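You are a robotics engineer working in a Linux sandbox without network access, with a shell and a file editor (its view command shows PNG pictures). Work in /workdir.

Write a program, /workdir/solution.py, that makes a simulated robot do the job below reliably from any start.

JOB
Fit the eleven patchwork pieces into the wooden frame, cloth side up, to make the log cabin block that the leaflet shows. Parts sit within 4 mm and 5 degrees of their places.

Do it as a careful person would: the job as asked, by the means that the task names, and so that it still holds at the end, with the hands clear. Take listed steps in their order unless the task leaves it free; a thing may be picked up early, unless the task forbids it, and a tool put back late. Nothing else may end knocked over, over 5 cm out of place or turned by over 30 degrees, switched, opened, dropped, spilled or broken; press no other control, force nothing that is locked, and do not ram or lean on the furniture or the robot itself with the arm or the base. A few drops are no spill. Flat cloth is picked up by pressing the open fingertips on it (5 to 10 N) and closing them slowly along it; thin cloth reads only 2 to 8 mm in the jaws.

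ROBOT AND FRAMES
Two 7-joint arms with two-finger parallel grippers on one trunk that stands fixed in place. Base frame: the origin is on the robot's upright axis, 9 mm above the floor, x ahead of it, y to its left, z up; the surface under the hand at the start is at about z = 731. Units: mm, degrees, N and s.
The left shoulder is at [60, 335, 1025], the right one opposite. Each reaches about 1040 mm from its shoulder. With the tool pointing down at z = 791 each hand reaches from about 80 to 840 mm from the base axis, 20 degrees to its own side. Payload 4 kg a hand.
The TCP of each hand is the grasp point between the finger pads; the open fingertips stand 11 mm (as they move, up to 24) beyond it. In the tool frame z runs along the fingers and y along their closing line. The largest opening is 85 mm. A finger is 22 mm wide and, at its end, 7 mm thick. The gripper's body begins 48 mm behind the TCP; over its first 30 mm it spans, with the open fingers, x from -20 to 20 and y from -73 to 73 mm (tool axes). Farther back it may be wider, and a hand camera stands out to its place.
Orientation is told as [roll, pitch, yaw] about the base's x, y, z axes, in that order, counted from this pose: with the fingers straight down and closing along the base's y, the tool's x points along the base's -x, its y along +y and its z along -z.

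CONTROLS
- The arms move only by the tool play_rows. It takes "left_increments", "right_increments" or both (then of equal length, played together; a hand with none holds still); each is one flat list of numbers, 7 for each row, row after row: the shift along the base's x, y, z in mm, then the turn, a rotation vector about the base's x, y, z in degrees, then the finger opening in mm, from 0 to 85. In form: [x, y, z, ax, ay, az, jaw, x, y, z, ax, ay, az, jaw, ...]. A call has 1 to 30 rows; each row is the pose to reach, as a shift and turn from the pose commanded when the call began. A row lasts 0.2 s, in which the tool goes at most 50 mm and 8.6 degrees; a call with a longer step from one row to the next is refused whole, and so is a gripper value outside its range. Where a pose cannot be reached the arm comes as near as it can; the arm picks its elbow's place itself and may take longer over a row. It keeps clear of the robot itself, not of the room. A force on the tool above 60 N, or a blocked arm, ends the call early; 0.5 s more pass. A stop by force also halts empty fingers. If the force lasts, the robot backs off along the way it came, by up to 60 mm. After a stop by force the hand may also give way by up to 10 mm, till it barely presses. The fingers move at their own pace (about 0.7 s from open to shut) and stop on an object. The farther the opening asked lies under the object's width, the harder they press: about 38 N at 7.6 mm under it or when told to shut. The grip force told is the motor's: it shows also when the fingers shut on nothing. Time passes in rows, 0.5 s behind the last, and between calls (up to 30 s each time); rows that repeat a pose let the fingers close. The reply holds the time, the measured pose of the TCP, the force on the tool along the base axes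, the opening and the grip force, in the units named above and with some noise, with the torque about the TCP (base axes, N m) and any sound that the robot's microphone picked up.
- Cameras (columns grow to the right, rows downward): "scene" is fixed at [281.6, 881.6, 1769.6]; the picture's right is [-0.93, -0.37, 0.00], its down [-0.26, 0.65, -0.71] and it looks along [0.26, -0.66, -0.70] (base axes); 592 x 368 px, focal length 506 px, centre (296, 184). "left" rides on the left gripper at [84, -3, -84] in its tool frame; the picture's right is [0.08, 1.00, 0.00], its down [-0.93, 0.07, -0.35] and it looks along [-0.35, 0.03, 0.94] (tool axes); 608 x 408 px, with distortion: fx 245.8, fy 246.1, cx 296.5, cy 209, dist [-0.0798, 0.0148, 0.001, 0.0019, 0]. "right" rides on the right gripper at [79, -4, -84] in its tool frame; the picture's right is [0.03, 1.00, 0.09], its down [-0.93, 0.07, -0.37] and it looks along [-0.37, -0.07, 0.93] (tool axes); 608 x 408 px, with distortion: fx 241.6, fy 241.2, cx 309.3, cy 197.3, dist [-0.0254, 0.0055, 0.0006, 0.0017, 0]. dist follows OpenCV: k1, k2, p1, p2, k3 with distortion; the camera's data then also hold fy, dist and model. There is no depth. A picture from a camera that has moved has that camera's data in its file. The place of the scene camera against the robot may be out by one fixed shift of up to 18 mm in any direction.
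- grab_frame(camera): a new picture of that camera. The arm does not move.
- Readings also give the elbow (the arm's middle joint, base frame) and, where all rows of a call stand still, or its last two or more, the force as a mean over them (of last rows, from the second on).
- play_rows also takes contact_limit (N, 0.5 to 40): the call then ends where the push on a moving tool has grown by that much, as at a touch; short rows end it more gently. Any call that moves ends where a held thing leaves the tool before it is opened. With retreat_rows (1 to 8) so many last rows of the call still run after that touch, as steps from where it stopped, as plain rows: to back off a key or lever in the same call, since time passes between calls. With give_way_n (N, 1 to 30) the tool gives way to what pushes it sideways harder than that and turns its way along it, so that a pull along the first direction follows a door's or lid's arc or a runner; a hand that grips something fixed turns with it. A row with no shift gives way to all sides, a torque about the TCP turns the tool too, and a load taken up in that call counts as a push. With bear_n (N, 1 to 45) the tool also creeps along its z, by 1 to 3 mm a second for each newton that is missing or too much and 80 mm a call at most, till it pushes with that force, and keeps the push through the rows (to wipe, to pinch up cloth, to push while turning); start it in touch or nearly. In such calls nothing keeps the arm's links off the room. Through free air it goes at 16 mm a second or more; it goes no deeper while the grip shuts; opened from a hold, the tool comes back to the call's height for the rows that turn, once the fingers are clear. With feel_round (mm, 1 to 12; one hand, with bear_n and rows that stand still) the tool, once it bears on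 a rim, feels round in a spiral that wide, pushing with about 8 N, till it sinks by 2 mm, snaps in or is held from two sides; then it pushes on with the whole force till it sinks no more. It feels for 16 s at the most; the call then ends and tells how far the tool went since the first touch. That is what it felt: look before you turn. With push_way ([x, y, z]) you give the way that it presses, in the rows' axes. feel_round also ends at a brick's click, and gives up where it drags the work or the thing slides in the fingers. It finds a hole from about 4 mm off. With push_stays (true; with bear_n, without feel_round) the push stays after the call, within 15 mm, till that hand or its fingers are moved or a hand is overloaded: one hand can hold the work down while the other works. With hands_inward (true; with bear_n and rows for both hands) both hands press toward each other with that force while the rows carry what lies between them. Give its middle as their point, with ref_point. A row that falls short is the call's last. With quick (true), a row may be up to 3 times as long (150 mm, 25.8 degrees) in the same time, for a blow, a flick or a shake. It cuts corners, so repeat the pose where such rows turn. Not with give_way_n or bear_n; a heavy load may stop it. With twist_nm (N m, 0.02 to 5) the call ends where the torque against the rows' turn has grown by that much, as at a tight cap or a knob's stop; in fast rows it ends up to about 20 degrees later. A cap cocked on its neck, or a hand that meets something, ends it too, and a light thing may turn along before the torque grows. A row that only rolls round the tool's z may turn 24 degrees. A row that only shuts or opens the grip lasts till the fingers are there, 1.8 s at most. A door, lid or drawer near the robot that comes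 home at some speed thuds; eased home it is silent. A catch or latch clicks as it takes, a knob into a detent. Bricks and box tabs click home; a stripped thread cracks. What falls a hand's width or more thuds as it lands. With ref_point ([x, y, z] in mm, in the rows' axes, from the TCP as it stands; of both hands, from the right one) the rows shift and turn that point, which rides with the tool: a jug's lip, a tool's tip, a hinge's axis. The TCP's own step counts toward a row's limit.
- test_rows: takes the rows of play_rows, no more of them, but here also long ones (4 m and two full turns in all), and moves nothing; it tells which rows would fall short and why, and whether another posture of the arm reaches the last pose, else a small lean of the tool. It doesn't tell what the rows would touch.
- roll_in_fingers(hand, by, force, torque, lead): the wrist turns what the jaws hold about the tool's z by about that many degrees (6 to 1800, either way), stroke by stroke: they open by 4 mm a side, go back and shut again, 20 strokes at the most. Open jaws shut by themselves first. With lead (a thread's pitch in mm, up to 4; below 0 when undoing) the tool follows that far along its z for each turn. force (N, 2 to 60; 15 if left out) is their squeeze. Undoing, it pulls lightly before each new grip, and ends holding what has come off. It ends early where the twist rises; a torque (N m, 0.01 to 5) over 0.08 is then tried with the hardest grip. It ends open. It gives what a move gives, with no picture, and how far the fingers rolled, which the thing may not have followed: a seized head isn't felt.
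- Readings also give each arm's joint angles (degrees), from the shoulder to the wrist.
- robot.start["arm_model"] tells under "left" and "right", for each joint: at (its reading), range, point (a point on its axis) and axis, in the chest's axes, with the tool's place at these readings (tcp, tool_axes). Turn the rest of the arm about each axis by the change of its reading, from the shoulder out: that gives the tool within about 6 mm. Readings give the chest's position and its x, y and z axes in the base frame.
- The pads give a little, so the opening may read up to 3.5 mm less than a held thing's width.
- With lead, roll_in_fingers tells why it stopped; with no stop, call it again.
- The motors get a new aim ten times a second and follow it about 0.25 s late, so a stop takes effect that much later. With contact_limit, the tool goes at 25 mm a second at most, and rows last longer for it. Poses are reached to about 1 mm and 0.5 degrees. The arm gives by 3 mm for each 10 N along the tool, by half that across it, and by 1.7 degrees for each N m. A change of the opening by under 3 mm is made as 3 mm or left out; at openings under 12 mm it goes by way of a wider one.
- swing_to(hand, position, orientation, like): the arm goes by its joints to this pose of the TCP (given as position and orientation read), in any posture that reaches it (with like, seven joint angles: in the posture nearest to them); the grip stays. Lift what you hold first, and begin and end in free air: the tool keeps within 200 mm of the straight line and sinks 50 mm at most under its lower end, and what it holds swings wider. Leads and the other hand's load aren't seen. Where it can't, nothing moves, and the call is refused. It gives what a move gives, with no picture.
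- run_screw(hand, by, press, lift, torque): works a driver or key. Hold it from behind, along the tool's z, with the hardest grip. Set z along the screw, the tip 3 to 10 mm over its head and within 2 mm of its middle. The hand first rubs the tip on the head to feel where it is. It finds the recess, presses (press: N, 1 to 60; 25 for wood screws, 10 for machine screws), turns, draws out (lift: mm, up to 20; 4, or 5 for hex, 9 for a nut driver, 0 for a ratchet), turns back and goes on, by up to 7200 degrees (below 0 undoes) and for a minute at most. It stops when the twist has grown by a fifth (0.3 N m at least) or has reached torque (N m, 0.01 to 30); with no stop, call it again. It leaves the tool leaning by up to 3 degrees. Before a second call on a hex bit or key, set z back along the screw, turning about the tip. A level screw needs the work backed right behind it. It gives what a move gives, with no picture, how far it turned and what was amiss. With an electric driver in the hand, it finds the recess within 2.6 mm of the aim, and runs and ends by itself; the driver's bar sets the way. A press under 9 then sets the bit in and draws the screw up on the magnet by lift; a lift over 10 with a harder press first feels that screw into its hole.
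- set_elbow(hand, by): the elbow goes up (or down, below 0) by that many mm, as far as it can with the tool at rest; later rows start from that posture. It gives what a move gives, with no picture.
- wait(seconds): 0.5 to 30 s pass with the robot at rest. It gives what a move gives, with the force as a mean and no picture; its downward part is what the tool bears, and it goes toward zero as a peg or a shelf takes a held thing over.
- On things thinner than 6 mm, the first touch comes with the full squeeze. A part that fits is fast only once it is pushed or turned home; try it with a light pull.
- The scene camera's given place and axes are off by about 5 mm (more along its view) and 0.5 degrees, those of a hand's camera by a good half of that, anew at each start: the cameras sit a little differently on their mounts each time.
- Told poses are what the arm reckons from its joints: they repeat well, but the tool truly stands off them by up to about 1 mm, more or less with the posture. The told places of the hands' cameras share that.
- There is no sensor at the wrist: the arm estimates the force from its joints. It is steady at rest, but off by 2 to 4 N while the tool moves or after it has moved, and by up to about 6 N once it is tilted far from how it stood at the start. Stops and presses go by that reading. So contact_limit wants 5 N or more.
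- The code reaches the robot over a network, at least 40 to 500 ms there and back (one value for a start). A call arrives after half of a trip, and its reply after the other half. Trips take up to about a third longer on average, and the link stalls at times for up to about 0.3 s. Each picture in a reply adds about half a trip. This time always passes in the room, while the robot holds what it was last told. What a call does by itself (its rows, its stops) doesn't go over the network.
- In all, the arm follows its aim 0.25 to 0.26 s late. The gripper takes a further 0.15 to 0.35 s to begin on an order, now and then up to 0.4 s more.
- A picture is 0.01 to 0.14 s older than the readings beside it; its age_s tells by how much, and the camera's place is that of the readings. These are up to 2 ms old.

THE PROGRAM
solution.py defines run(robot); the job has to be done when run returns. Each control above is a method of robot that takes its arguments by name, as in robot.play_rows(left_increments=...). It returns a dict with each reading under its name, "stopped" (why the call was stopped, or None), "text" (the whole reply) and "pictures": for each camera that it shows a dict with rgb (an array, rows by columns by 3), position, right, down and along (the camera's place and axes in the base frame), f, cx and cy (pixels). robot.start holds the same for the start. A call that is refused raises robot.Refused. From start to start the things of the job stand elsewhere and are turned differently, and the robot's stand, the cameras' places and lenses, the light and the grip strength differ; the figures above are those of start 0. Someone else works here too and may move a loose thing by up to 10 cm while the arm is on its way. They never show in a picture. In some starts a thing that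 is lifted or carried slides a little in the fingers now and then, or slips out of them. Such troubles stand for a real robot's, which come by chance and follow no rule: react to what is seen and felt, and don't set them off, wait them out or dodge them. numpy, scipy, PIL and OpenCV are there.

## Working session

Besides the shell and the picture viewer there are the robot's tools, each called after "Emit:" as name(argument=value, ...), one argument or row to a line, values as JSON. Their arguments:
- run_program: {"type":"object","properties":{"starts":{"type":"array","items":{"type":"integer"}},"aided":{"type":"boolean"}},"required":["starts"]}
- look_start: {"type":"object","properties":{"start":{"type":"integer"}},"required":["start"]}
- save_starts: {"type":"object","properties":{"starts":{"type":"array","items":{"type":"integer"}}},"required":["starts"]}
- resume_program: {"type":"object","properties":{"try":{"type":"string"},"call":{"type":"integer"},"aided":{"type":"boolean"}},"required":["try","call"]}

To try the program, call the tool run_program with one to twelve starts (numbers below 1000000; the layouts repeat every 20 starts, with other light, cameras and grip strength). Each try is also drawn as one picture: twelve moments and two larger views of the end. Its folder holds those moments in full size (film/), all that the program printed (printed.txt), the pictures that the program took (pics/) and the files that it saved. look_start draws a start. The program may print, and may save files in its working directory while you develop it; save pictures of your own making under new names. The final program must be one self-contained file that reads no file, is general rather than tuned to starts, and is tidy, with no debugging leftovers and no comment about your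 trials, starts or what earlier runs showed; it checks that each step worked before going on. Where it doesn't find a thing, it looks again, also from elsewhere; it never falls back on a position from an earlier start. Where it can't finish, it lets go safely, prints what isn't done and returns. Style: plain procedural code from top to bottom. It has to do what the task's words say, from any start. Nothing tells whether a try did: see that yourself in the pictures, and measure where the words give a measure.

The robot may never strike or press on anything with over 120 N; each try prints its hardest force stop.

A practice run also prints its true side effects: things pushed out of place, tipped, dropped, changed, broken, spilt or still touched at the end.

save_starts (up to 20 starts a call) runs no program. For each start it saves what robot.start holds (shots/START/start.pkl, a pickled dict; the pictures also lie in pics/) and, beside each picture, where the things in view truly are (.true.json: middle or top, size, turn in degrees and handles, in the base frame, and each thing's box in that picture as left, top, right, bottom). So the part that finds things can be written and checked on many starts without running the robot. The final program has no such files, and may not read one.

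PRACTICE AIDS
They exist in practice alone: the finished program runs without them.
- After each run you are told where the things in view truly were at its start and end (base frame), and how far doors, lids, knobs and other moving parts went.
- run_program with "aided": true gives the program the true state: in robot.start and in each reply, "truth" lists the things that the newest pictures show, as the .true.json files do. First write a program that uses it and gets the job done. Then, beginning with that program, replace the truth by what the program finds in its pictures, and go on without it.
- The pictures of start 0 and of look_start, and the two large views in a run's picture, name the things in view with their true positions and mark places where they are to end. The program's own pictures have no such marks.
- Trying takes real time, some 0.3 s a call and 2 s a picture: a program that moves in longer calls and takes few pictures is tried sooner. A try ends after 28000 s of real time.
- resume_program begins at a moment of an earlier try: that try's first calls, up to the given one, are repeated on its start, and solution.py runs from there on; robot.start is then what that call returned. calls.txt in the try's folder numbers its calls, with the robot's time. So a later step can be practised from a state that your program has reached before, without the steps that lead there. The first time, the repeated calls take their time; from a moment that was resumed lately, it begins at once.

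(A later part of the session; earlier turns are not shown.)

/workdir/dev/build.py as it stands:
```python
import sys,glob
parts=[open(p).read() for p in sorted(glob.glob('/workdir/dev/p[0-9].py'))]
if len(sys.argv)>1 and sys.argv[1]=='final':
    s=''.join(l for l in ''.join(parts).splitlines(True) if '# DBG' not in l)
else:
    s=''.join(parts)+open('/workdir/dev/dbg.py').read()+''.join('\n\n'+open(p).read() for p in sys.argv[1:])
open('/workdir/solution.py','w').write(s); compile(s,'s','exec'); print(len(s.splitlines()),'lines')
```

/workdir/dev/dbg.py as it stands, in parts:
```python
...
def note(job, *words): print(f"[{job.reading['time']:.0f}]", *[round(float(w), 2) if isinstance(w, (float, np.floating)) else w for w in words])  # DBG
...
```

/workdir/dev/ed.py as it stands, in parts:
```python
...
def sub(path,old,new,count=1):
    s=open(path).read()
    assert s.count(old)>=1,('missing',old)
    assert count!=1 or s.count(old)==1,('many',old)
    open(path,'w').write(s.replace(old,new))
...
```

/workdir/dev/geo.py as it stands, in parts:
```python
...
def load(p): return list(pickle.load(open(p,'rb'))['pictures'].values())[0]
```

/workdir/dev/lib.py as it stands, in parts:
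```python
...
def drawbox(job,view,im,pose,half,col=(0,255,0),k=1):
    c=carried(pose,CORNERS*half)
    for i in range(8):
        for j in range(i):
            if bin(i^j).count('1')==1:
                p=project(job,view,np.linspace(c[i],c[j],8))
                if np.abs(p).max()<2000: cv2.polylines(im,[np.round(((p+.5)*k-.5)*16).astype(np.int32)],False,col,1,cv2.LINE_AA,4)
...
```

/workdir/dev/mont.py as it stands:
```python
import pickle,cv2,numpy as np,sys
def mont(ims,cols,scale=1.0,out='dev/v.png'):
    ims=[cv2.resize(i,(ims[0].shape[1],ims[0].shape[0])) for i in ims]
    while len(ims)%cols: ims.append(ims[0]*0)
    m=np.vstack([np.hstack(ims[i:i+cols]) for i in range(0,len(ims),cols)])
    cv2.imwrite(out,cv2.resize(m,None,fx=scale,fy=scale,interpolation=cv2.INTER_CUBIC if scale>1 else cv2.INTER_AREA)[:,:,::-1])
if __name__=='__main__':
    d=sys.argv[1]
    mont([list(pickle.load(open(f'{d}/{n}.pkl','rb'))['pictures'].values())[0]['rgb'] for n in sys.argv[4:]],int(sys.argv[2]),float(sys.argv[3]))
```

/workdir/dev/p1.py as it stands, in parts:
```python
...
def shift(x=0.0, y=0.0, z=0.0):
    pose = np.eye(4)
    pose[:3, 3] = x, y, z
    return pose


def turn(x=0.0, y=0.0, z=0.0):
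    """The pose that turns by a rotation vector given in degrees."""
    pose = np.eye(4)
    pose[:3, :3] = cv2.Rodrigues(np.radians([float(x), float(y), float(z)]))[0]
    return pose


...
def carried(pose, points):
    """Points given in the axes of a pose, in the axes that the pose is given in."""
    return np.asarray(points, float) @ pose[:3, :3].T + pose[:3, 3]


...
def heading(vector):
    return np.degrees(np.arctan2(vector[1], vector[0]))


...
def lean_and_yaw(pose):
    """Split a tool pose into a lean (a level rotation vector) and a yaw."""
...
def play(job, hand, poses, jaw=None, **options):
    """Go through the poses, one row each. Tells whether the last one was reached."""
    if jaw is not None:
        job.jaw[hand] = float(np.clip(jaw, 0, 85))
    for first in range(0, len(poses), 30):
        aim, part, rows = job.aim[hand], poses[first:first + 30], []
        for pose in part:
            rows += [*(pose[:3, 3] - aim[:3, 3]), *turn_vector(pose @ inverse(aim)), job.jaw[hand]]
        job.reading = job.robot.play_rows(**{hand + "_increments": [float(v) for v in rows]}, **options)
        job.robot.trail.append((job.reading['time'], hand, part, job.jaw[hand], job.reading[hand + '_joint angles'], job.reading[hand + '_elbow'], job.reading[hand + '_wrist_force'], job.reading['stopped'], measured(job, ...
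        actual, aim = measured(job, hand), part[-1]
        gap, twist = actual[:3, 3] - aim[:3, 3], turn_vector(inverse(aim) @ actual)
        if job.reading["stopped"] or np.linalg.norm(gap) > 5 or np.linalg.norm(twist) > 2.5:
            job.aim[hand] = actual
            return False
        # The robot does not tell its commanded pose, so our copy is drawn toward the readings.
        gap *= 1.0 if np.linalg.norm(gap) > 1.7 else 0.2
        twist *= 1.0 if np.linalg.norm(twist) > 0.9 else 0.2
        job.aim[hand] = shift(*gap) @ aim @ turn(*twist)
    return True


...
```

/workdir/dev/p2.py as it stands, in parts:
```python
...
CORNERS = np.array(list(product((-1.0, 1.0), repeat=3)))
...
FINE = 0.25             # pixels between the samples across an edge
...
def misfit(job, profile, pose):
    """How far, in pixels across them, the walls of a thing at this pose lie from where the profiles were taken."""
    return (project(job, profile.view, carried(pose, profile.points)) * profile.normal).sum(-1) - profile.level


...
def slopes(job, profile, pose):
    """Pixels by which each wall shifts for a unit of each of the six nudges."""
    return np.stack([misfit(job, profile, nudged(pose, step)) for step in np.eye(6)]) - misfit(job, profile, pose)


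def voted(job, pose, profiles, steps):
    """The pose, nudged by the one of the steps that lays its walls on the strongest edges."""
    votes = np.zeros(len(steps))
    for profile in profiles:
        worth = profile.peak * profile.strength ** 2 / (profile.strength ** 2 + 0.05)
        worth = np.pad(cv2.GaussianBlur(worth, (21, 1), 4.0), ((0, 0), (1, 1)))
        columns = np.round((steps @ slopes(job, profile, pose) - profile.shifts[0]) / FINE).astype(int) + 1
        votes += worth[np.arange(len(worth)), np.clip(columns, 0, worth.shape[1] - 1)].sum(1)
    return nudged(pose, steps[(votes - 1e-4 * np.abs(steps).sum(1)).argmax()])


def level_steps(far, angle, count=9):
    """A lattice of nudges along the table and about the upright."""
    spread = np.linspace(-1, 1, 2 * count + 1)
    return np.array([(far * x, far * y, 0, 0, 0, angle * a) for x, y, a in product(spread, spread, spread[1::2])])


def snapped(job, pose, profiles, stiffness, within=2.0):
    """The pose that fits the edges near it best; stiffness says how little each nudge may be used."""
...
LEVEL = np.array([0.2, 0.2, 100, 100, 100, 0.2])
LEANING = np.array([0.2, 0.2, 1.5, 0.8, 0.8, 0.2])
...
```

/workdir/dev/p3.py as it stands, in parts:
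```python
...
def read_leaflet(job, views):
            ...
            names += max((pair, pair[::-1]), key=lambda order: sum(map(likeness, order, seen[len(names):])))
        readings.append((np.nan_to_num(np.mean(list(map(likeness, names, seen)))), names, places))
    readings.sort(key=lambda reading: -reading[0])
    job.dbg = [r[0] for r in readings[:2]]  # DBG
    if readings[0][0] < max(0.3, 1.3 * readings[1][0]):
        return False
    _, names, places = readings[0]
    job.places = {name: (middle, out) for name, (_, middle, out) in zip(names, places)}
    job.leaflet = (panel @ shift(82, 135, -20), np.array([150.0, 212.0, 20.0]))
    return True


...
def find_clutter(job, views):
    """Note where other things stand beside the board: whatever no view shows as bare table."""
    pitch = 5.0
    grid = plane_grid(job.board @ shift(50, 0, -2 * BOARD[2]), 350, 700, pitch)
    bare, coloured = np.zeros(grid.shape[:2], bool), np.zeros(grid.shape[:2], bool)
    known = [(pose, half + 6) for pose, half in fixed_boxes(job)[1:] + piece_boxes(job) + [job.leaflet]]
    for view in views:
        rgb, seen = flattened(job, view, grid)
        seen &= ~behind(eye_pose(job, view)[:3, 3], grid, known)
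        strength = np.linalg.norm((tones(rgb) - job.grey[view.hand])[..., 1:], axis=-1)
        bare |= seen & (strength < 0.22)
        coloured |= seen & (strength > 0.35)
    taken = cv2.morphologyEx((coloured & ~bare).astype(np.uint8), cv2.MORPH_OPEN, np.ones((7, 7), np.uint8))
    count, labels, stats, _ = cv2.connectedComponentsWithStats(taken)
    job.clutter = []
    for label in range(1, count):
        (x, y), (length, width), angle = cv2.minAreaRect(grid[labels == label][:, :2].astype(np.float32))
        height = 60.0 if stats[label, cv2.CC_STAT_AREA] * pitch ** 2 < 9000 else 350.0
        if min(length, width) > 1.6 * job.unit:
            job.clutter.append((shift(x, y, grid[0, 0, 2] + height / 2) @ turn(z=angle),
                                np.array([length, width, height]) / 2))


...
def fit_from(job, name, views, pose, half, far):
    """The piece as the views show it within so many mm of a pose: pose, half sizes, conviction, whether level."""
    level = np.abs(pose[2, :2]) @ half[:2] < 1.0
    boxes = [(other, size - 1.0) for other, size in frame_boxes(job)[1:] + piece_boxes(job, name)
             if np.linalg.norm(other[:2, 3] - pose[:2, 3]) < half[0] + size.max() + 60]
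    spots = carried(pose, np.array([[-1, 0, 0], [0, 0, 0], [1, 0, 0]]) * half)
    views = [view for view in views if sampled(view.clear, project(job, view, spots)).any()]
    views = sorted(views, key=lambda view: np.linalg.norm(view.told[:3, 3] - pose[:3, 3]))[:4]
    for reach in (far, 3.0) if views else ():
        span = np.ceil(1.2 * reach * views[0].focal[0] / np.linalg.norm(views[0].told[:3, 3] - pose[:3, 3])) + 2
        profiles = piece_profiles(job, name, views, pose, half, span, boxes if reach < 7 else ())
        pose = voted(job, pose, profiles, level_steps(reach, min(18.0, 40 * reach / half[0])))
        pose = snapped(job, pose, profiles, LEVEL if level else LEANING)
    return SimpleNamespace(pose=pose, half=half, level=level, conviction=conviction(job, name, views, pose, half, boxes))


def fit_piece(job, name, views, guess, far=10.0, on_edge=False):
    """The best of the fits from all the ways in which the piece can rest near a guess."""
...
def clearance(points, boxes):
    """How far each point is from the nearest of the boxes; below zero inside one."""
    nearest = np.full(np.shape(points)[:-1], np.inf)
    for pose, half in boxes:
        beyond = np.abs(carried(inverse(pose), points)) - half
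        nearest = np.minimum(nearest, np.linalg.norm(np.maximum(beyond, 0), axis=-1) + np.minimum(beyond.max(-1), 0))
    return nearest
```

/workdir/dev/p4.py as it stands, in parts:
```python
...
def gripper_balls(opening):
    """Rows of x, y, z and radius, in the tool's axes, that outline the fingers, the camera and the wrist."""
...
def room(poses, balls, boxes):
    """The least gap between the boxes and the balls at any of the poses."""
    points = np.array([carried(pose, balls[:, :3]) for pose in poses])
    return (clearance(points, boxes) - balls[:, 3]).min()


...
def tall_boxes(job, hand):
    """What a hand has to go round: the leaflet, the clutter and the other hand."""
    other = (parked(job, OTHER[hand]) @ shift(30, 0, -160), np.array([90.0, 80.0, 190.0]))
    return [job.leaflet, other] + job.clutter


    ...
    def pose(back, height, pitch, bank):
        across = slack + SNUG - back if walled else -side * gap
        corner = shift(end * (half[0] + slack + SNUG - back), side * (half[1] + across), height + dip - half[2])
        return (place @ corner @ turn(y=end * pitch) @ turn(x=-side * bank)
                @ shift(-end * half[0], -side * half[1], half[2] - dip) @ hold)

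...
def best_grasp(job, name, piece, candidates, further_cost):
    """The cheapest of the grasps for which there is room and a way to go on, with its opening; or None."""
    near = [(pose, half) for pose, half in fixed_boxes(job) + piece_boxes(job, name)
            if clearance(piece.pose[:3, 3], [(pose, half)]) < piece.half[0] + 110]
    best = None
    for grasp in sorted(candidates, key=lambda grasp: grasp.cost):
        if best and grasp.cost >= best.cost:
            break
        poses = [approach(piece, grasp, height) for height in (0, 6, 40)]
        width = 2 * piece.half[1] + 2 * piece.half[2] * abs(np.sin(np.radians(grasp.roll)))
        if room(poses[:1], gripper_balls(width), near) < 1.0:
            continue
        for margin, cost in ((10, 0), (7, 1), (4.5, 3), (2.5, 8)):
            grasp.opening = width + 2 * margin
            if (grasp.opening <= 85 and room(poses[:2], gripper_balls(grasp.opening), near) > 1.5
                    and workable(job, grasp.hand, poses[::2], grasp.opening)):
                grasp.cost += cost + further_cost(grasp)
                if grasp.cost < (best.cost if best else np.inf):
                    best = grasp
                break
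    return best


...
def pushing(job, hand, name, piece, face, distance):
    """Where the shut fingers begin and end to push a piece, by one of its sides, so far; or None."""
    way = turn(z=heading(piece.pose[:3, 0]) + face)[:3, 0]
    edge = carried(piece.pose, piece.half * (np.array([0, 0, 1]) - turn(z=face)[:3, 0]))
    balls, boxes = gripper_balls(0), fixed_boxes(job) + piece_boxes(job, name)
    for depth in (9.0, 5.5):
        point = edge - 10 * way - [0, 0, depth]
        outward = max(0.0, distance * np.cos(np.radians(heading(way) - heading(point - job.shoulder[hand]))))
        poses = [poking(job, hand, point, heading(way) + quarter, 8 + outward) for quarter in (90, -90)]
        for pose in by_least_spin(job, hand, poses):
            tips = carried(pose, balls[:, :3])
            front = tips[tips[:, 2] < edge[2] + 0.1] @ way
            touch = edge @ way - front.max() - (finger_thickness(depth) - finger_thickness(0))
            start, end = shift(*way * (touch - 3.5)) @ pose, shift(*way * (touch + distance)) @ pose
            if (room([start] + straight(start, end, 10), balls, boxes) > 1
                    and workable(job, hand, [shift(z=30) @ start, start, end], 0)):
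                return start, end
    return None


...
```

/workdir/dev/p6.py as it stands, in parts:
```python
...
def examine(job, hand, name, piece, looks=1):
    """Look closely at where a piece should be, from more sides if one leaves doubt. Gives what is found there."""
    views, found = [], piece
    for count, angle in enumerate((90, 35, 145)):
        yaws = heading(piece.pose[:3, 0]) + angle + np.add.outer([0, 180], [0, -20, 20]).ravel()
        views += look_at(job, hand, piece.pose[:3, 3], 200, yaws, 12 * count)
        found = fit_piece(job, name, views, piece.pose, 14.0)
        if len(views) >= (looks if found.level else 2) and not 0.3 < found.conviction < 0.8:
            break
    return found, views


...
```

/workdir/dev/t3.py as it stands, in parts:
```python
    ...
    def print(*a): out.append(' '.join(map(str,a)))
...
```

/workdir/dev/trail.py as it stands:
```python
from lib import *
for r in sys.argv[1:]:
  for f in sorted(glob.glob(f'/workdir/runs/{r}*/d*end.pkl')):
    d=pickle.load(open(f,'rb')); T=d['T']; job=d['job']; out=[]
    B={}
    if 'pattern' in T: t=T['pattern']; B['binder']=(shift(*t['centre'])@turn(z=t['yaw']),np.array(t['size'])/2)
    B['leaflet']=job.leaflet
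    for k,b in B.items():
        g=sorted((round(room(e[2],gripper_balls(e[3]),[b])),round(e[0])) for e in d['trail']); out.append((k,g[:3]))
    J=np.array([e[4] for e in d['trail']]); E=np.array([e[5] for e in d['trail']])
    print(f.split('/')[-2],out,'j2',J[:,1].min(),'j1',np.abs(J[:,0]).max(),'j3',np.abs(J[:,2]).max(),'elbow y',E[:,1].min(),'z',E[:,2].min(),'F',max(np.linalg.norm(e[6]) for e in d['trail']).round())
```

View /workdir/runs/012_start7/film.png

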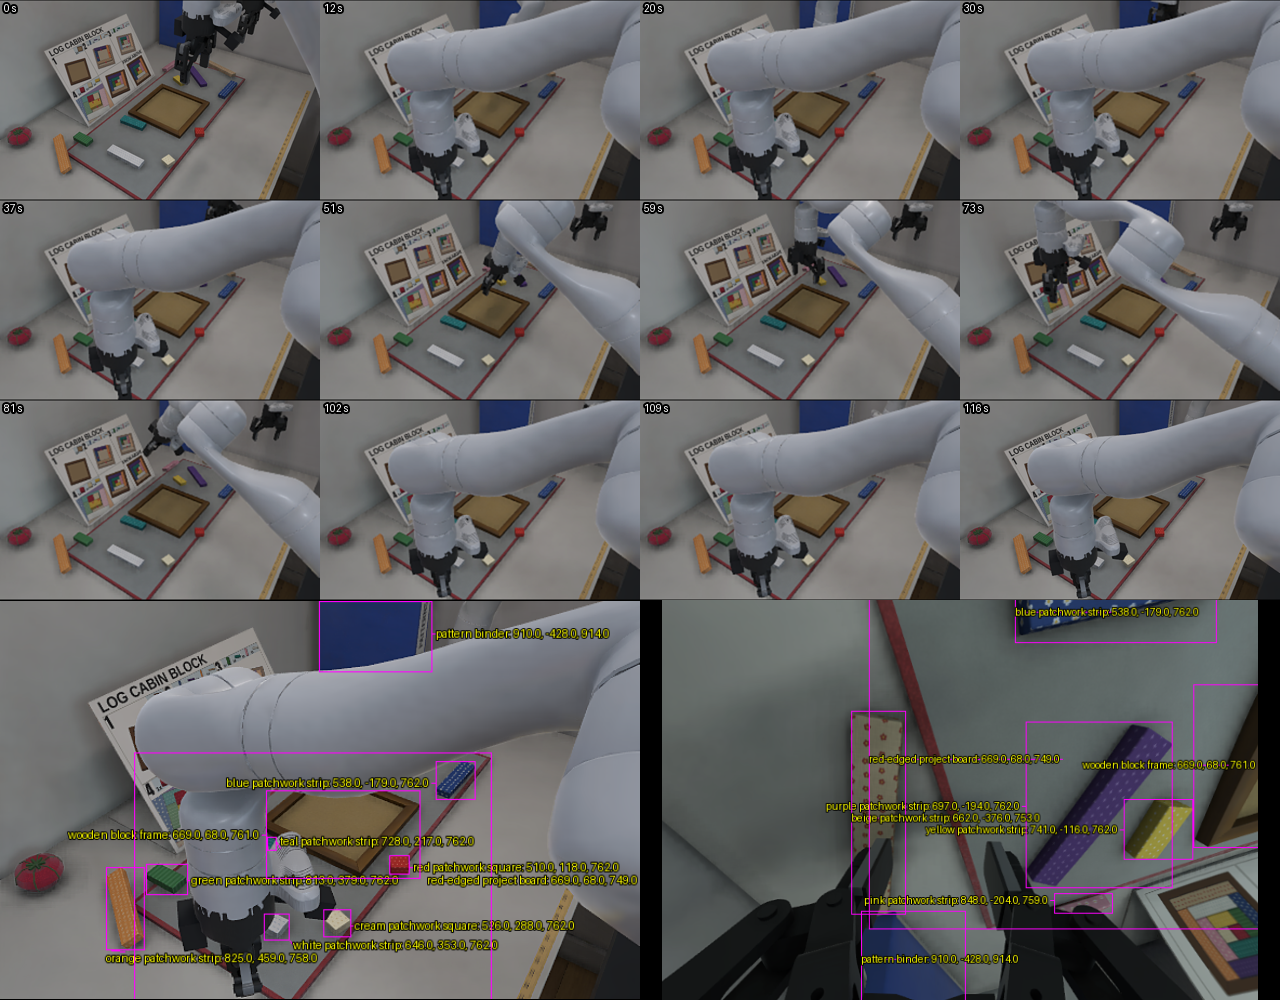

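```bash
cd /workdir && export OMP_NUM_THREADS=1 && python3 dev/trail.py 012 011 && cat > dev/t7.py <<'E'
from lib import *
d=pickle.load(open('/workdir/runs/012_start12/d0607_end.pkl','rb')); T=d['T']; job=d['job']
t=T['pattern']; print(t)
b=(shift(*t['centre'])@turn(z=t['yaw']),np.array(t['size'])/2)
for c in job.clutter: print(c[0][:3,3],heading(c[0][:3,0]),c[1]*2, carried(c[0],CORNERS*c[1])[::2,:2].round().tolist())
print(carried(b[0],CORNERS*b[1])[::2,:2].round().tolist())
for e in d['trail']:
    if 70<e[0]<110:
        B=gripper_balls(e[3])
        pts=np.array([carried(p,B[:,:3]) for p in e[2]]); g=clearance(pts,[b])-B[:,3]
        i,j=np.unravel_index(g.argmin(),g.shape)
        print(e[0],e[1],len(e[2]),'true',g.min().round(1),i,B[j],'model',room(e[2],B,job.clutter).round(1),e[2][-1][:3,3],lean_and_yaw(e[2][-1]),e[3],e[6],e[7])
E
python3 dev/t7.py
```

```text
012_start12 [('binder', [(3, 91), (3, 93), (3, 94)]), ('leaflet', [(40, 374), (47, 376), (49, 373)])] j2 26.5 j1 63.7 j3 63.6 elbow y -453.9 z 1131.2 F 6.0
{'name': 'pattern binder', 'centre': [864.0, -530.0, 895.0], 'size': [83.0, 294.0, 321.0], 'yaw': -109.0, 'tilt': 0, 'foot_top_z': [734.0, 1055.0]}
[ 883.31 -613.84  908.75] 69.13487243652344 [210.94 384.86 350.  ] [[1026.0, -781.0], [666.0, -644.0], [1101.0, -584.0], [741.0, -447.0]]
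[[739.0, -443.0], [1017.0, -539.0], [711.0, -521.0], [989.0, -617.0]]
70.2 left 14 true 420.6 13 [   0.     0.  -309.5   60. ] model 424.7 [610.23  20.16 757.29] (array([0., 0.]), np.float64(-5.0438102525745165)) 0.0 [-0.5, -0.3, 1.7] stopped in row 10 (left hand): the force on the tool changed by as much as was asked; the commanded pose now lies on the row's line, as far along as the tool got
71.3 left 3 true 421.7 0 [   0.     0.  -309.5   60. ] model 424.9 [610.3  20.  802. ] (array([-0.08,  0.21]), np.float64(-5.099825466853274)) 0.0 [0.0, -1.3, -1.7] None
82.7 left 19 true 423.9 0 [   0.     0.  -309.5   60. ] model 425.8 [490.   441.21 912.82] (array([ 0., -0.]), np.float64(50.0)) 0.0 [0.1, -2.0, -1.7] None
85.5 right 11 true 21.1 8 [  0.    53.25 -64.    22.  ] model 25.4 [ 715.94 -419.46  861.39] (array([ -3.06, -23.8 ]), np.float64(-71.91066265435087)) 85.0 [0.4, -1.7, 0.5] None
91.4 right 25 true 2.9 23 [  0.    44.72 -64.    22.  ] model 6.0 [ 760.08 -378.77  811.05] (array([ 0., -0.]), np.float64(178.13719328034267)) 50.88902437989427 [0.4, 3.1, 1.7] None
92.6 right 2 true 2.9 1 [  0.    44.72 -64.    22.  ] model 6.0 [ 760.08 -378.77  788.05] (array([ 0., -0.]), np.float64(178.1371932803427)) 50.88902437989427 [1.6, -0.7, 1.5] None
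94.2 right 5 true 2.9 4 [  0.    44.72 -64.    22.  ] model 6.0 [ 760.08 -378.77  771.05] (array([ 0., -0.]), np.float64(178.1371932803427)) 50.88902437989427 [0.7, -0.6, 2.2] None
95.8 right 2 true 10.7 0 [  0.    36.72 -64.    22.  ] model 10.8 [ 760.11 -378.62  771.06] (array([0.  , 0.04]), np.float64(178.14975461211182)) 18.889024379894273 [0.7, -0.7, 2.0] None
97.1 right 3 true 10.9 0 [  0.    36.72 -64.    22.  ] model 11.1 [ 760.13 -378.49  809.15] (array([0.  , 0.05]), np.float64(178.1598036873124)) 18.889024379894273 [1.0, 0.0, 0.7] None
101.3 right 18 true 17.0 0 [  0.    36.72 -64.    22.  ] model 19.9 [590.9  -11.53 812.96] (array([-3.77,  0.01]), np.float64(-90.18913250603535)) 18.889024379894273 [1.8, -0.5, 0.2] None
103.5 right 7 true 415.3 4 [   0.    0. -150.   50.] model 419.7 [590.9  -11.53 795.08] (array([-3.77,  0.01]), np.float64(-90.18913250603535)) 18.889024379894273 [1.3, 0.2, 0.5] None
106.9 right 14 true 399.4 13 [   0.     0.  -309.5   60. ] model 402.8 [590.91  -8.94 776.34] (array([ 0., -0.]), np.float64(-90.18913250603535)) 18.889024379894273 [0.8, 0.4, 3.2] None
108.3 right 2 true 399.2 0 [   0.     0.  -309.5   60. ] model 402.7 [591.07  -8.99 776.39] (array([0.  , 0.04]), np.float64(-90.15130604170065)) 37.88902437989427 [0.7, 0.3, 3.6] None
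109.5 right 3 true 399.7 0 [   0.     0.  -309.5   60. ] model 402.6 [591.19  -9.03 806.44] (array([0.  , 0.07]), np.float64(-90.12104486403834)) 37.88902437989427 [0.2, 0.0, 1.4] None
```

```bash
cd /workdir && export OMP_NUM_THREADS=1 && cat > dev/t7.py <<'E'
from lib import *
d=pickle.load(open(sys.argv[1],'rb')); T=d['T']; job=d['job']; n=d['name']; views=d['views']; last=d['last']
print(T[n], last.pose[:3,3], heading(last.pose[:3,0]), last.conviction, last.level)
p=fit_piece(job,n,views,last.pose,14.); print(p.pose[:3,3],heading(p.pose[:3,0]),p.conviction,job.why)
ims=[]
for v in views:
    im=cv2.resize(v.rgb.astype(np.uint8),None,fx=2,fy=2,interpolation=cv2.INTER_CUBIC)
    drawbox(job,v,im,last.pose,last.half,(0,255,0),2); drawbox(job,v,im,p.pose,p.half,(255,0,0),2); ims.append(im)
mont(ims,len(ims),1/len(ims)**.5)
E
python3 dev/t7.py runs/012_start3/d0259_sight.pkl
```

```text
{'name': 'blue patchwork strip', 'centre': [548.0, -238.0, 763.0], 'size': [128.0, 32.0, 16.0], 'yaw': -173.0, 'tilt': 0, 'foot_top_z': [755.0, 771.0]} [ 547.08 -237.71  762.31] 7.296944263401906 0.9370078502415451 True
[ 556.94 -235.99  762.31] 7.294016301141837 0.29833333333333406 (array([0.  , 0.  , 0.95, 0.84]), array([0.93, 0.93, 0.95, 0.7 ], dtype=float32))
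```

View /workdir/dev/v.png

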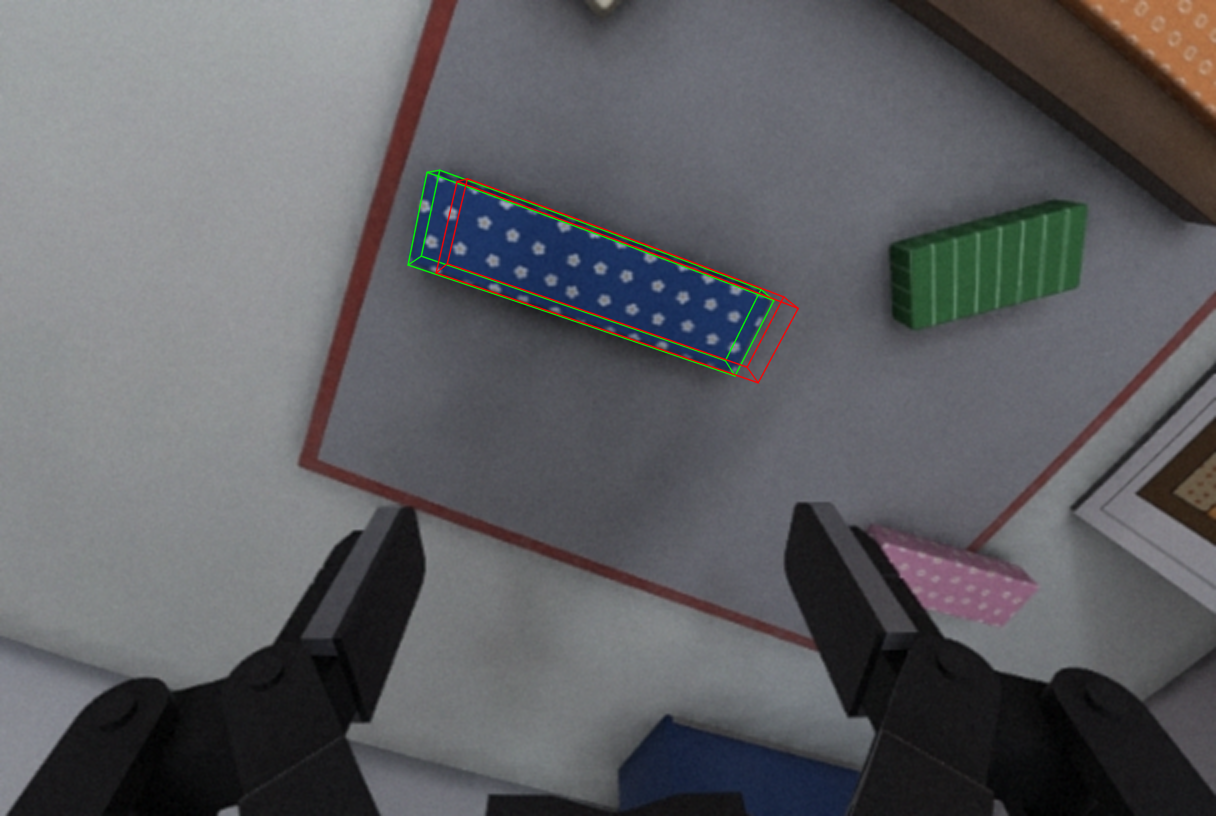

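```bash
cd /workdir && export OMP_NUM_THREADS=1 && cat > dev/e.py <<'E'
from ed import *
sub('dev/p2.py','''        columns = np.round((steps @ slopes(job, profile, pose) - profile.shifts[0]) / FINE).astype(int) + 1
''','''        shifts = misfit(job, profile, pose) + steps @ slopes(job, profile, pose)
        columns = np.round((shifts - profile.shifts[0]) / FINE).astype(int) + 1
''')
sub('dev/p3.py','''        pose = voted(job, pose, profiles, level_steps(reach, min(18.0, 40 * reach / half[0])))
        pose = snapped(job, pose, profiles, LEVEL if level else LEANING)
''','''        lengthwise = np.outer(np.linspace(-2 * reach, 2 * reach, 81), [*pose[:2, 0], 0, 0, 0, 0])
        for steps in (level_steps(reach, min(18.0, 40 * reach / half[0])), lengthwise):
            pose = snapped(job, voted(job, pose, profiles, steps), profiles, LEVEL if level else LEANING)
''')
sub('dev/p6.py','''        if len(views) >= (looks if found.level else 2) and not 0.3 < found.conviction < 0.8:
            break
''','''        sure = found.conviction > 0.8
        if len(views) >= (looks if sure and found.level else 2) and (sure or found.conviction < 0.3):
            break
''')
sub('dev/p3.py','''np.array([length, width, height]) / 2))''','''np.array([length + 24, width + 24, height]) / 2))''')
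sub('dev/p3.py','''job.leaflet = (panel @ shift(82, 135, -20), np.array([150.0, 212.0, 20.0]))''','''job.leaflet = (panel @ shift(82, 135, -20), np.array([154.0, 218.0, 24.0]))''')
sub('dev/p4.py','''            tips = carried(pose, balls[:, :3])
            front = tips[tips[:, 2] < edge[2] + 0.1] @ way
''','''            tips = carried(pose, balls[:, :3])
            if tips[:, 2].min() > point[2] + 0.1:
                continue
            front = tips[tips[:, 2] < edge[2] + 0.1] @ way
''')
sub('dev/p4.py','''                grasp.cost += cost + further_cost(grasp)
''','''                cramped = max(0.0, 20 - room(poses, gripper_balls(grasp.opening), tall_boxes(job, grasp.hand)))
                grasp.cost += cost + cramped / 8 + further_cost(grasp)
''')
sub('dev/p1.py','''            job.aim[hand] = actual
''','''            note(job, 'PLAY', hand, gap, twist, job.reading[hand + '_joint angles'], job.reading['text'][:300]) if 'as much as was asked' not in job.reading['text'] else None  # DBG
            job.aim[hand] = actual
''')
E
PYTHONPATH=dev python3 dev/e.py; python3 dev/t7.py runs/012_start3/d0259_sight.pkl; python3 dev/build.py; cat dev/t3.py
```

```text
{'name': 'blue patchwork strip', 'centre': [548.0, -238.0, 763.0], 'size': [128.0, 32.0, 16.0], 'yaw': -173.0, 'tilt': 0, 'foot_top_z': [755.0, 771.0]} [ 547.08 -237.71  762.31] 7.296944263401906 0.9370078502415451 True
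[ 546.76 -237.22  762.31] 7.453052019319362 0.9381666666666693 (array([0.91, 0.98, 0.97, 0.96]), array([0.94, 0.94, 0.94, 0.94], dtype=float32))
1710 lines
from lib import *
from multiprocessing import Pool
cv2.setNumThreads(1)
def one(p):
    out=[]
    def print(*a): out.append(' '.join(map(str,a)))
    d=pickle.load(open(p,'rb')); job=pickle.load(open(p.replace('data','job'),'rb')); t=time.time(); job.pieces={}
    V=mkviews(job,d,('first','survey','calib'))
    find_board(job,V); e=inverse(job.frame)@job.board
    L=mkviews(job,d,('first','leaf'))
    ok=read_leaflet(job,L)
    search_pieces(job,list(CLOTHS),V,job.board,300,540)
    bad={}
    for n,pc in job.dbg:
        e=err(d['T'],n,pc)
        if np.abs(e[:2]).max()>6 and pc.conviction>.45: bad[n]=max(bad.get(n,0),round(float(pc.conviction),2))
    print(p[9:-9],ok,'false',bad,round(time.time()-t,1))
    for n in CLOTHS:
        if n not in job.pieces: print('   MISSING',n,[(round(float(pc.conviction),2),err(d['T'],n,pc)) for m,pc in job.dbg if m==n][:2]); continue
        pc=job.pieces[n]; e=err(d['T'],n,pc)
        C=mkviews(job,d,(n,)); c1=fit_piece(job,n,C[:1],pc.pose); c2=fit_piece(job,n,C,pc.pose)
        R=[(round(float(c.conviction),2),err(d['T'],n,c).round(1)) for c in (pc,c1,c2)]
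        if any(np.abs(e[:3]).max()>2 or np.abs(e[3:]).max()>2.5 or c<.7 for c,e in R): print('   ',n,*[f'{c} {e}' for c,e in R],truth_of(d['T'],n)['tilt'])
    find_clutter(job,V)
    job.dbg=None; pickle.dump(job,open(p.replace('data','job2'),'wb'))
    return '\n'.join(out)
for r in Pool(2).imap(one,sorted(glob.glob('runs/005*/data.pkl'))): print(r)
```

Emit:
run_program(
  starts=[7],
  aided=true,
)

```text
start 7: the program crashed; ended at 519 s after 216 calls; force stops 0; side effects: none; picture: runs/013_start7/film.png
truly, at the start (base frame, mm): red patchwork square middle [510.0, 118.0, 762.0], turned 34.0 degrees; cream patchwork square middle [526.0, 288.0, 762.0], turned -104.0 degrees; yellow patchwork strip middle [741.0, -116.0, 762.0], turned -22.0 degrees; green patchwork strip middle [813.0, 379.0, 762.0], turned 4.0 degrees; teal patchwork strip middle [728.0, 217.0, 762.0], turned -172.0 degrees; pink patchwork strip middle [848.0, -204.0, 759.0], turned 86.0 degrees; white patchwork strip middle [646.0, 353.0, 762.0], turned 4.0 degrees; blue patchwork strip middle [538.0, -179.0, 762.0], turned 90.0 degrees; purple patchwork strip middle [697.0, -194.0, 762.0], turned -37.0 degrees; orange patchwork strip middle [825.0, 459.0, 758.0], turned 151.0 degrees; beige patchwork strip middle [654.0, -325.0, 760.0], turned 163.0 degrees; wooden block frame middle [669.0, 68.0, 761.0], turned -89.0 degrees; red-edged project board middle [669.0, 68.0, 749.0], turned -89.0 degrees
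truly, at the end (base frame, mm): red patchwork square middle [510.0, 118.0, 762.0], turned 34.0 degrees; cream patchwork square middle [526.0, 288.0, 762.0], turned -104.0 degrees; yellow patchwork strip middle [741.0, -116.0, 762.0], turned -22.0 degrees; green patchwork strip middle [813.0, 379.0, 762.0], turned 4.0 degrees; teal patchwork strip middle [728.0, 217.0, 762.0], turned -172.0 degrees; pink patchwork strip middle [848.0, -204.0, 759.0], turned 86.0 degrees; white patchwork strip middle [646.0, 353.0, 762.0], turned 4.0 degrees; blue patchwork strip middle [537.0, -178.0, 762.0], turned 90.0 degrees; purple patchwork strip middle [750.0, 86.0, 767.0], turned 92.0 degrees; orange patchwork strip middle [691.0, -12.0, 767.0], turned -178.0 degrees; beige patchwork strip middle [592.0, 64.0, 767.0], turned 92.0 degrees; wooden block frame middle [671.0, 67.0, 761.0], turned -88.0 degrees; red-edged project board middle [669.0, 67.0, 749.0], turned -89.0 degrees; log cabin leaflet middle [955.0, 112.0, 877.0], turned -89.0 degrees
orce: 33.6
left_joint angles: [-18.0, 74.7, -40.3, 29.0, 41.8, 69.9, 27.8]
left_elbow: [443.1, 462.2, 1139.9]
right_p
[230] sight orange left 0.56 [ 9.  11.9 -0. ] True
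[246] doubtful orange [822.3 453.6 758.7] 0.81
[259] sight orange left 0.65 [-0.3 -0.3 -0.7] False
[259] indirect orange grasp ('left', 5, 10) slide ('left', 1, array([ -6.8, -20.4]))
[273] PLAY left [ 1.4 10.4  6.3] [-1.1 -0.4 -0.4] [-13.0, 72.8, -11.6, 30.8, 13.2, 64.3, -155.7] time: 272.6
left_position: [821.9, 473.0, 779.7]
left_orientation: [6.9, -10.9, -18.7]
left_wrist_force: [-1.0, 9.2, 4.7]
left_torque: [0.27, -0.16, -0.19]
left_opening: 0.0
left_grip_force: 33.6
left_joint angles: [-13.0, 72.8, -11.6, 30.8, 13.2, 64.3, -155.7]
left_elbow: [450.0, 425.9, 1151.0]
rig
[273] push stopped True [ 1.4 10.4  6.3]
[275] PLAY left [ -1.4 -10.2  -4.7] [1.  0.3 0.3] [-12.6, 71.9, -11.9, 28.8, 12.3, 67.7, -155.0] time: 274.9
left_position: [821.3, 465.2, 800.0]
left_orientation: [6.0, -10.6, -19.0]
left_wrist_force: [-0.6, -1.0, -0.3]
left_torque: [0.12, -0.01, -0.07]
left_opening: 0.0
left_grip_force: 33.5
left_joint angles: [-12.6, 71.9, -11.9, 28.8, 12.3, 67.7, -155.0]
left_elbow: [449.1, 423.2, 1157.0]
r
[349] sight purple right 0.13 [8.1 6.8 0. ] True
[404] confirm purple -0.93 0.98 [ 0.4 -3.6 -0.   0.7] [ 0.2 -2.5  0.9  0.   0.6  0.9]
[415] indirect purple grasp ('left', 5, 4) slide ('left', 1, array([-21.5,  -0.9]))
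[507] PLAY right [-0.5 -0.2  0.3] [0.  0.1 0.2] [27.8, 40.8, 26.5, 97.3, -33.8, 49.1, -74.4] time: 507.4
left_position: [490.0, 519.9, 922.9]
left_orientation: [0.2, 0.0, 49.9]
left_wrist_force: [-0.9, -1.1, -0.7]
left_torque: [0.01, -0.16, -0.12]
left_opening: 84.7
left_grip_force: 0.0
left_joint angles: [-62.9, 68.3, -98.3, 90.9, 68.0, 97.6, 99.1]
left_elbow: [226.0, 682.1, 1187.0]
right_
Traceback (most recent call last):
  File "solution.py", line 1679, in run
    advance(job, name)
    ~~~~~~~^^^^^^^^^^^
  File "solution.py", line 1646, in advance
    if lay(job):
       ~~~^^^^^
  File "solution.py", line 1576, in lay
    view, slid = check_hold(job)
                 ~~~~~~~~~~^^^^^
  File "solution.py", line 1503, in check_hold
    raise Stuck(f"the {held.name} piece slipped out of the fingers")
<run_path>.Stuck: the blue piece slipped out of the fingers
```

```bash
cd /workdir && grep -v '^left_\|^right_\|^r' runs/013_start7/printed.txt | cut -c1-250; ls runs/013_start7
```

```text
[81] calibrated 0.82 31.43 [668.6  67.2 752.9]
[90] bearings 31.43 [668.6  67.2 753.3] missing []
[110] indirect beige grasp ('right', 0, 0) slide None
[124] set aside beige [ -37.5 -350.    28.5]
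[160]    slid 2.7 beige 0.98 [-1.4 -0.5 -2.3] [ 0.  -1.5  0.4] true [-0.9  0.5  0.3]
[199] indirect orange grasp ('left', 10, 11) slide ('left', 1, array([-10.4, -18.8]))
[216] PLAY left [1.4 6.7 6.3] [ 0.9  0.2 -0.2] [-18.7, 75.5, -40.0, 31.6, 42.9, 66.7, 26.2] time: 215.6
[216] push stopped True [1.4 6.7 6.3]
[218] PLAY left [-0.9 -5.3 -5.8] [-0.7 -0.2  0.3] [-18.0, 74.7, -40.3, 29.0, 41.8, 69.9, 27.8] time: 217.9
[230] sight orange left 0.56 [ 9.  11.9 -0. ] True
[246] doubtful orange [822.3 453.6 758.7] 0.81
[259] sight orange left 0.65 [-0.3 -0.3 -0.7] False
[259] indirect orange grasp ('left', 5, 10) slide ('left', 1, array([ -6.8, -20.4]))
[273] PLAY left [ 1.4 10.4  6.3] [-1.1 -0.4 -0.4] [-13.0, 72.8, -11.6, 30.8, 13.2, 64.3, -155.7] time: 272.6
[273] push stopped True [ 1.4 10.4  6.3]
[275] PLAY left [ -1.4 -10.2  -4.7] [1.  0.3 0.3] [-12.6, 71.9, -11.9, 28.8, 12.3, 67.7, -155.0] time: 274.9
[349] sight purple right 0.13 [8.1 6.8 0. ] True
[404] confirm purple -0.93 0.98 [ 0.4 -3.6 -0.   0.7] [ 0.2 -2.5  0.9  0.   0.6  0.9]
[415] indirect purple grasp ('left', 5, 4) slide ('left', 1, array([-21.5,  -0.9]))
[507] PLAY right [-0.5 -0.2  0.3] [0.  0.1 0.2] [27.8, 40.8, 26.5, 97.3, -33.8, 49.1, -74.4] time: 507.4
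Traceback (most recent call last):
  File "solution.py", line 1679, in run
    advance(job, name)
    ~~~~~~~^^^^^^^^^^^
  File "solution.py", line 1646, in advance
    if lay(job):
       ~~~^^^^^
  File "solution.py", line 1576, in lay
    view, slid = check_hold(job)
                 ~~~~~~~~~~^^^^^
  File "solution.py", line 1503, in check_hold
    raise Stuck(f"the {held.name} piece slipped out of the fingers")
<run_path>.Stuck: the blue piece slipped out of the fingers
calls.txt
d0160_slid.pkl
d0230_sight.pkl
d0349_sight.pkl
d0404_confirm.pkl
film
film.png
pics
printed.txt
solution.py
```

View /workdir/runs/013_start7/film.png

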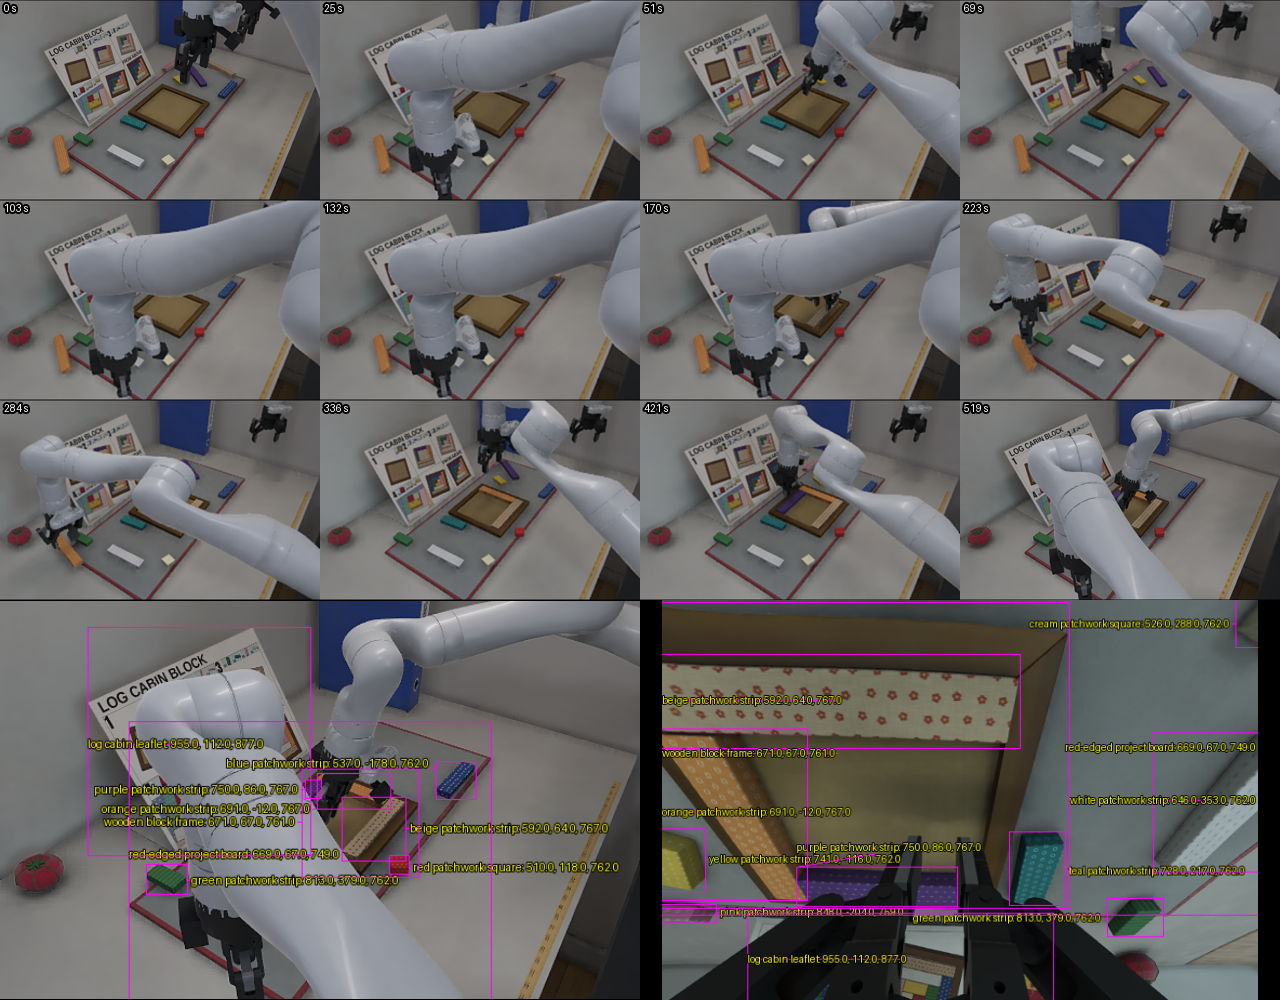

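```bash
cd /workdir && export OMP_NUM_THREADS=1 && python3 dev/t7.py runs/013_start7/d0349_sight.pkl; python3 dev/t7.py runs/013_start7/d0230_sight.pkl; cp dev/t7.py dev/sight.py
```

```text
{'name': 'purple patchwork strip', 'centre': [751.0, -222.0, 762.0], 'size': [158.0, 31.0, 16.0], 'yaw': -37.0, 'tilt': 0, 'foot_top_z': [754.0, 770.0]} [ 696.81 -193.97  761.15] 142.90841418121806 0.95083076923077 True
[ 704.9  -187.18  761.15] 142.99137210794424 0.12788165034099622 (array([0.  , 0.  , 0.6 , 0.62]), array([0.98, 0.98, 0.99, 0.04, 0.02, 0.98, 0.98, 0.98, 0.04, 0.02], dtype=float32))
{'name': 'orange patchwork strip', 'centre': [823.0, 454.0, 760.0], 'size': [158.0, 31.0, 16.0], 'yaw': 161.0, 'tilt': 41, 'foot_top_z': [744.0, 777.0]} [815.33 442.36 761.16] 151.17234692682825 0.9322769230769109 False
[824.35 454.3  761.16] 161.35449016608067 0.5617735042735098 (array([0.88, 0.79, 0.33, 0.51]), array([0.91, 0.96, 0.92, 0.92, 0.92, 0.92, 0.9 , 0.91, 0.92, 0.93, 0.94, 0.93, 0.9 , 0.93, 0.91], dtype=float32))
```

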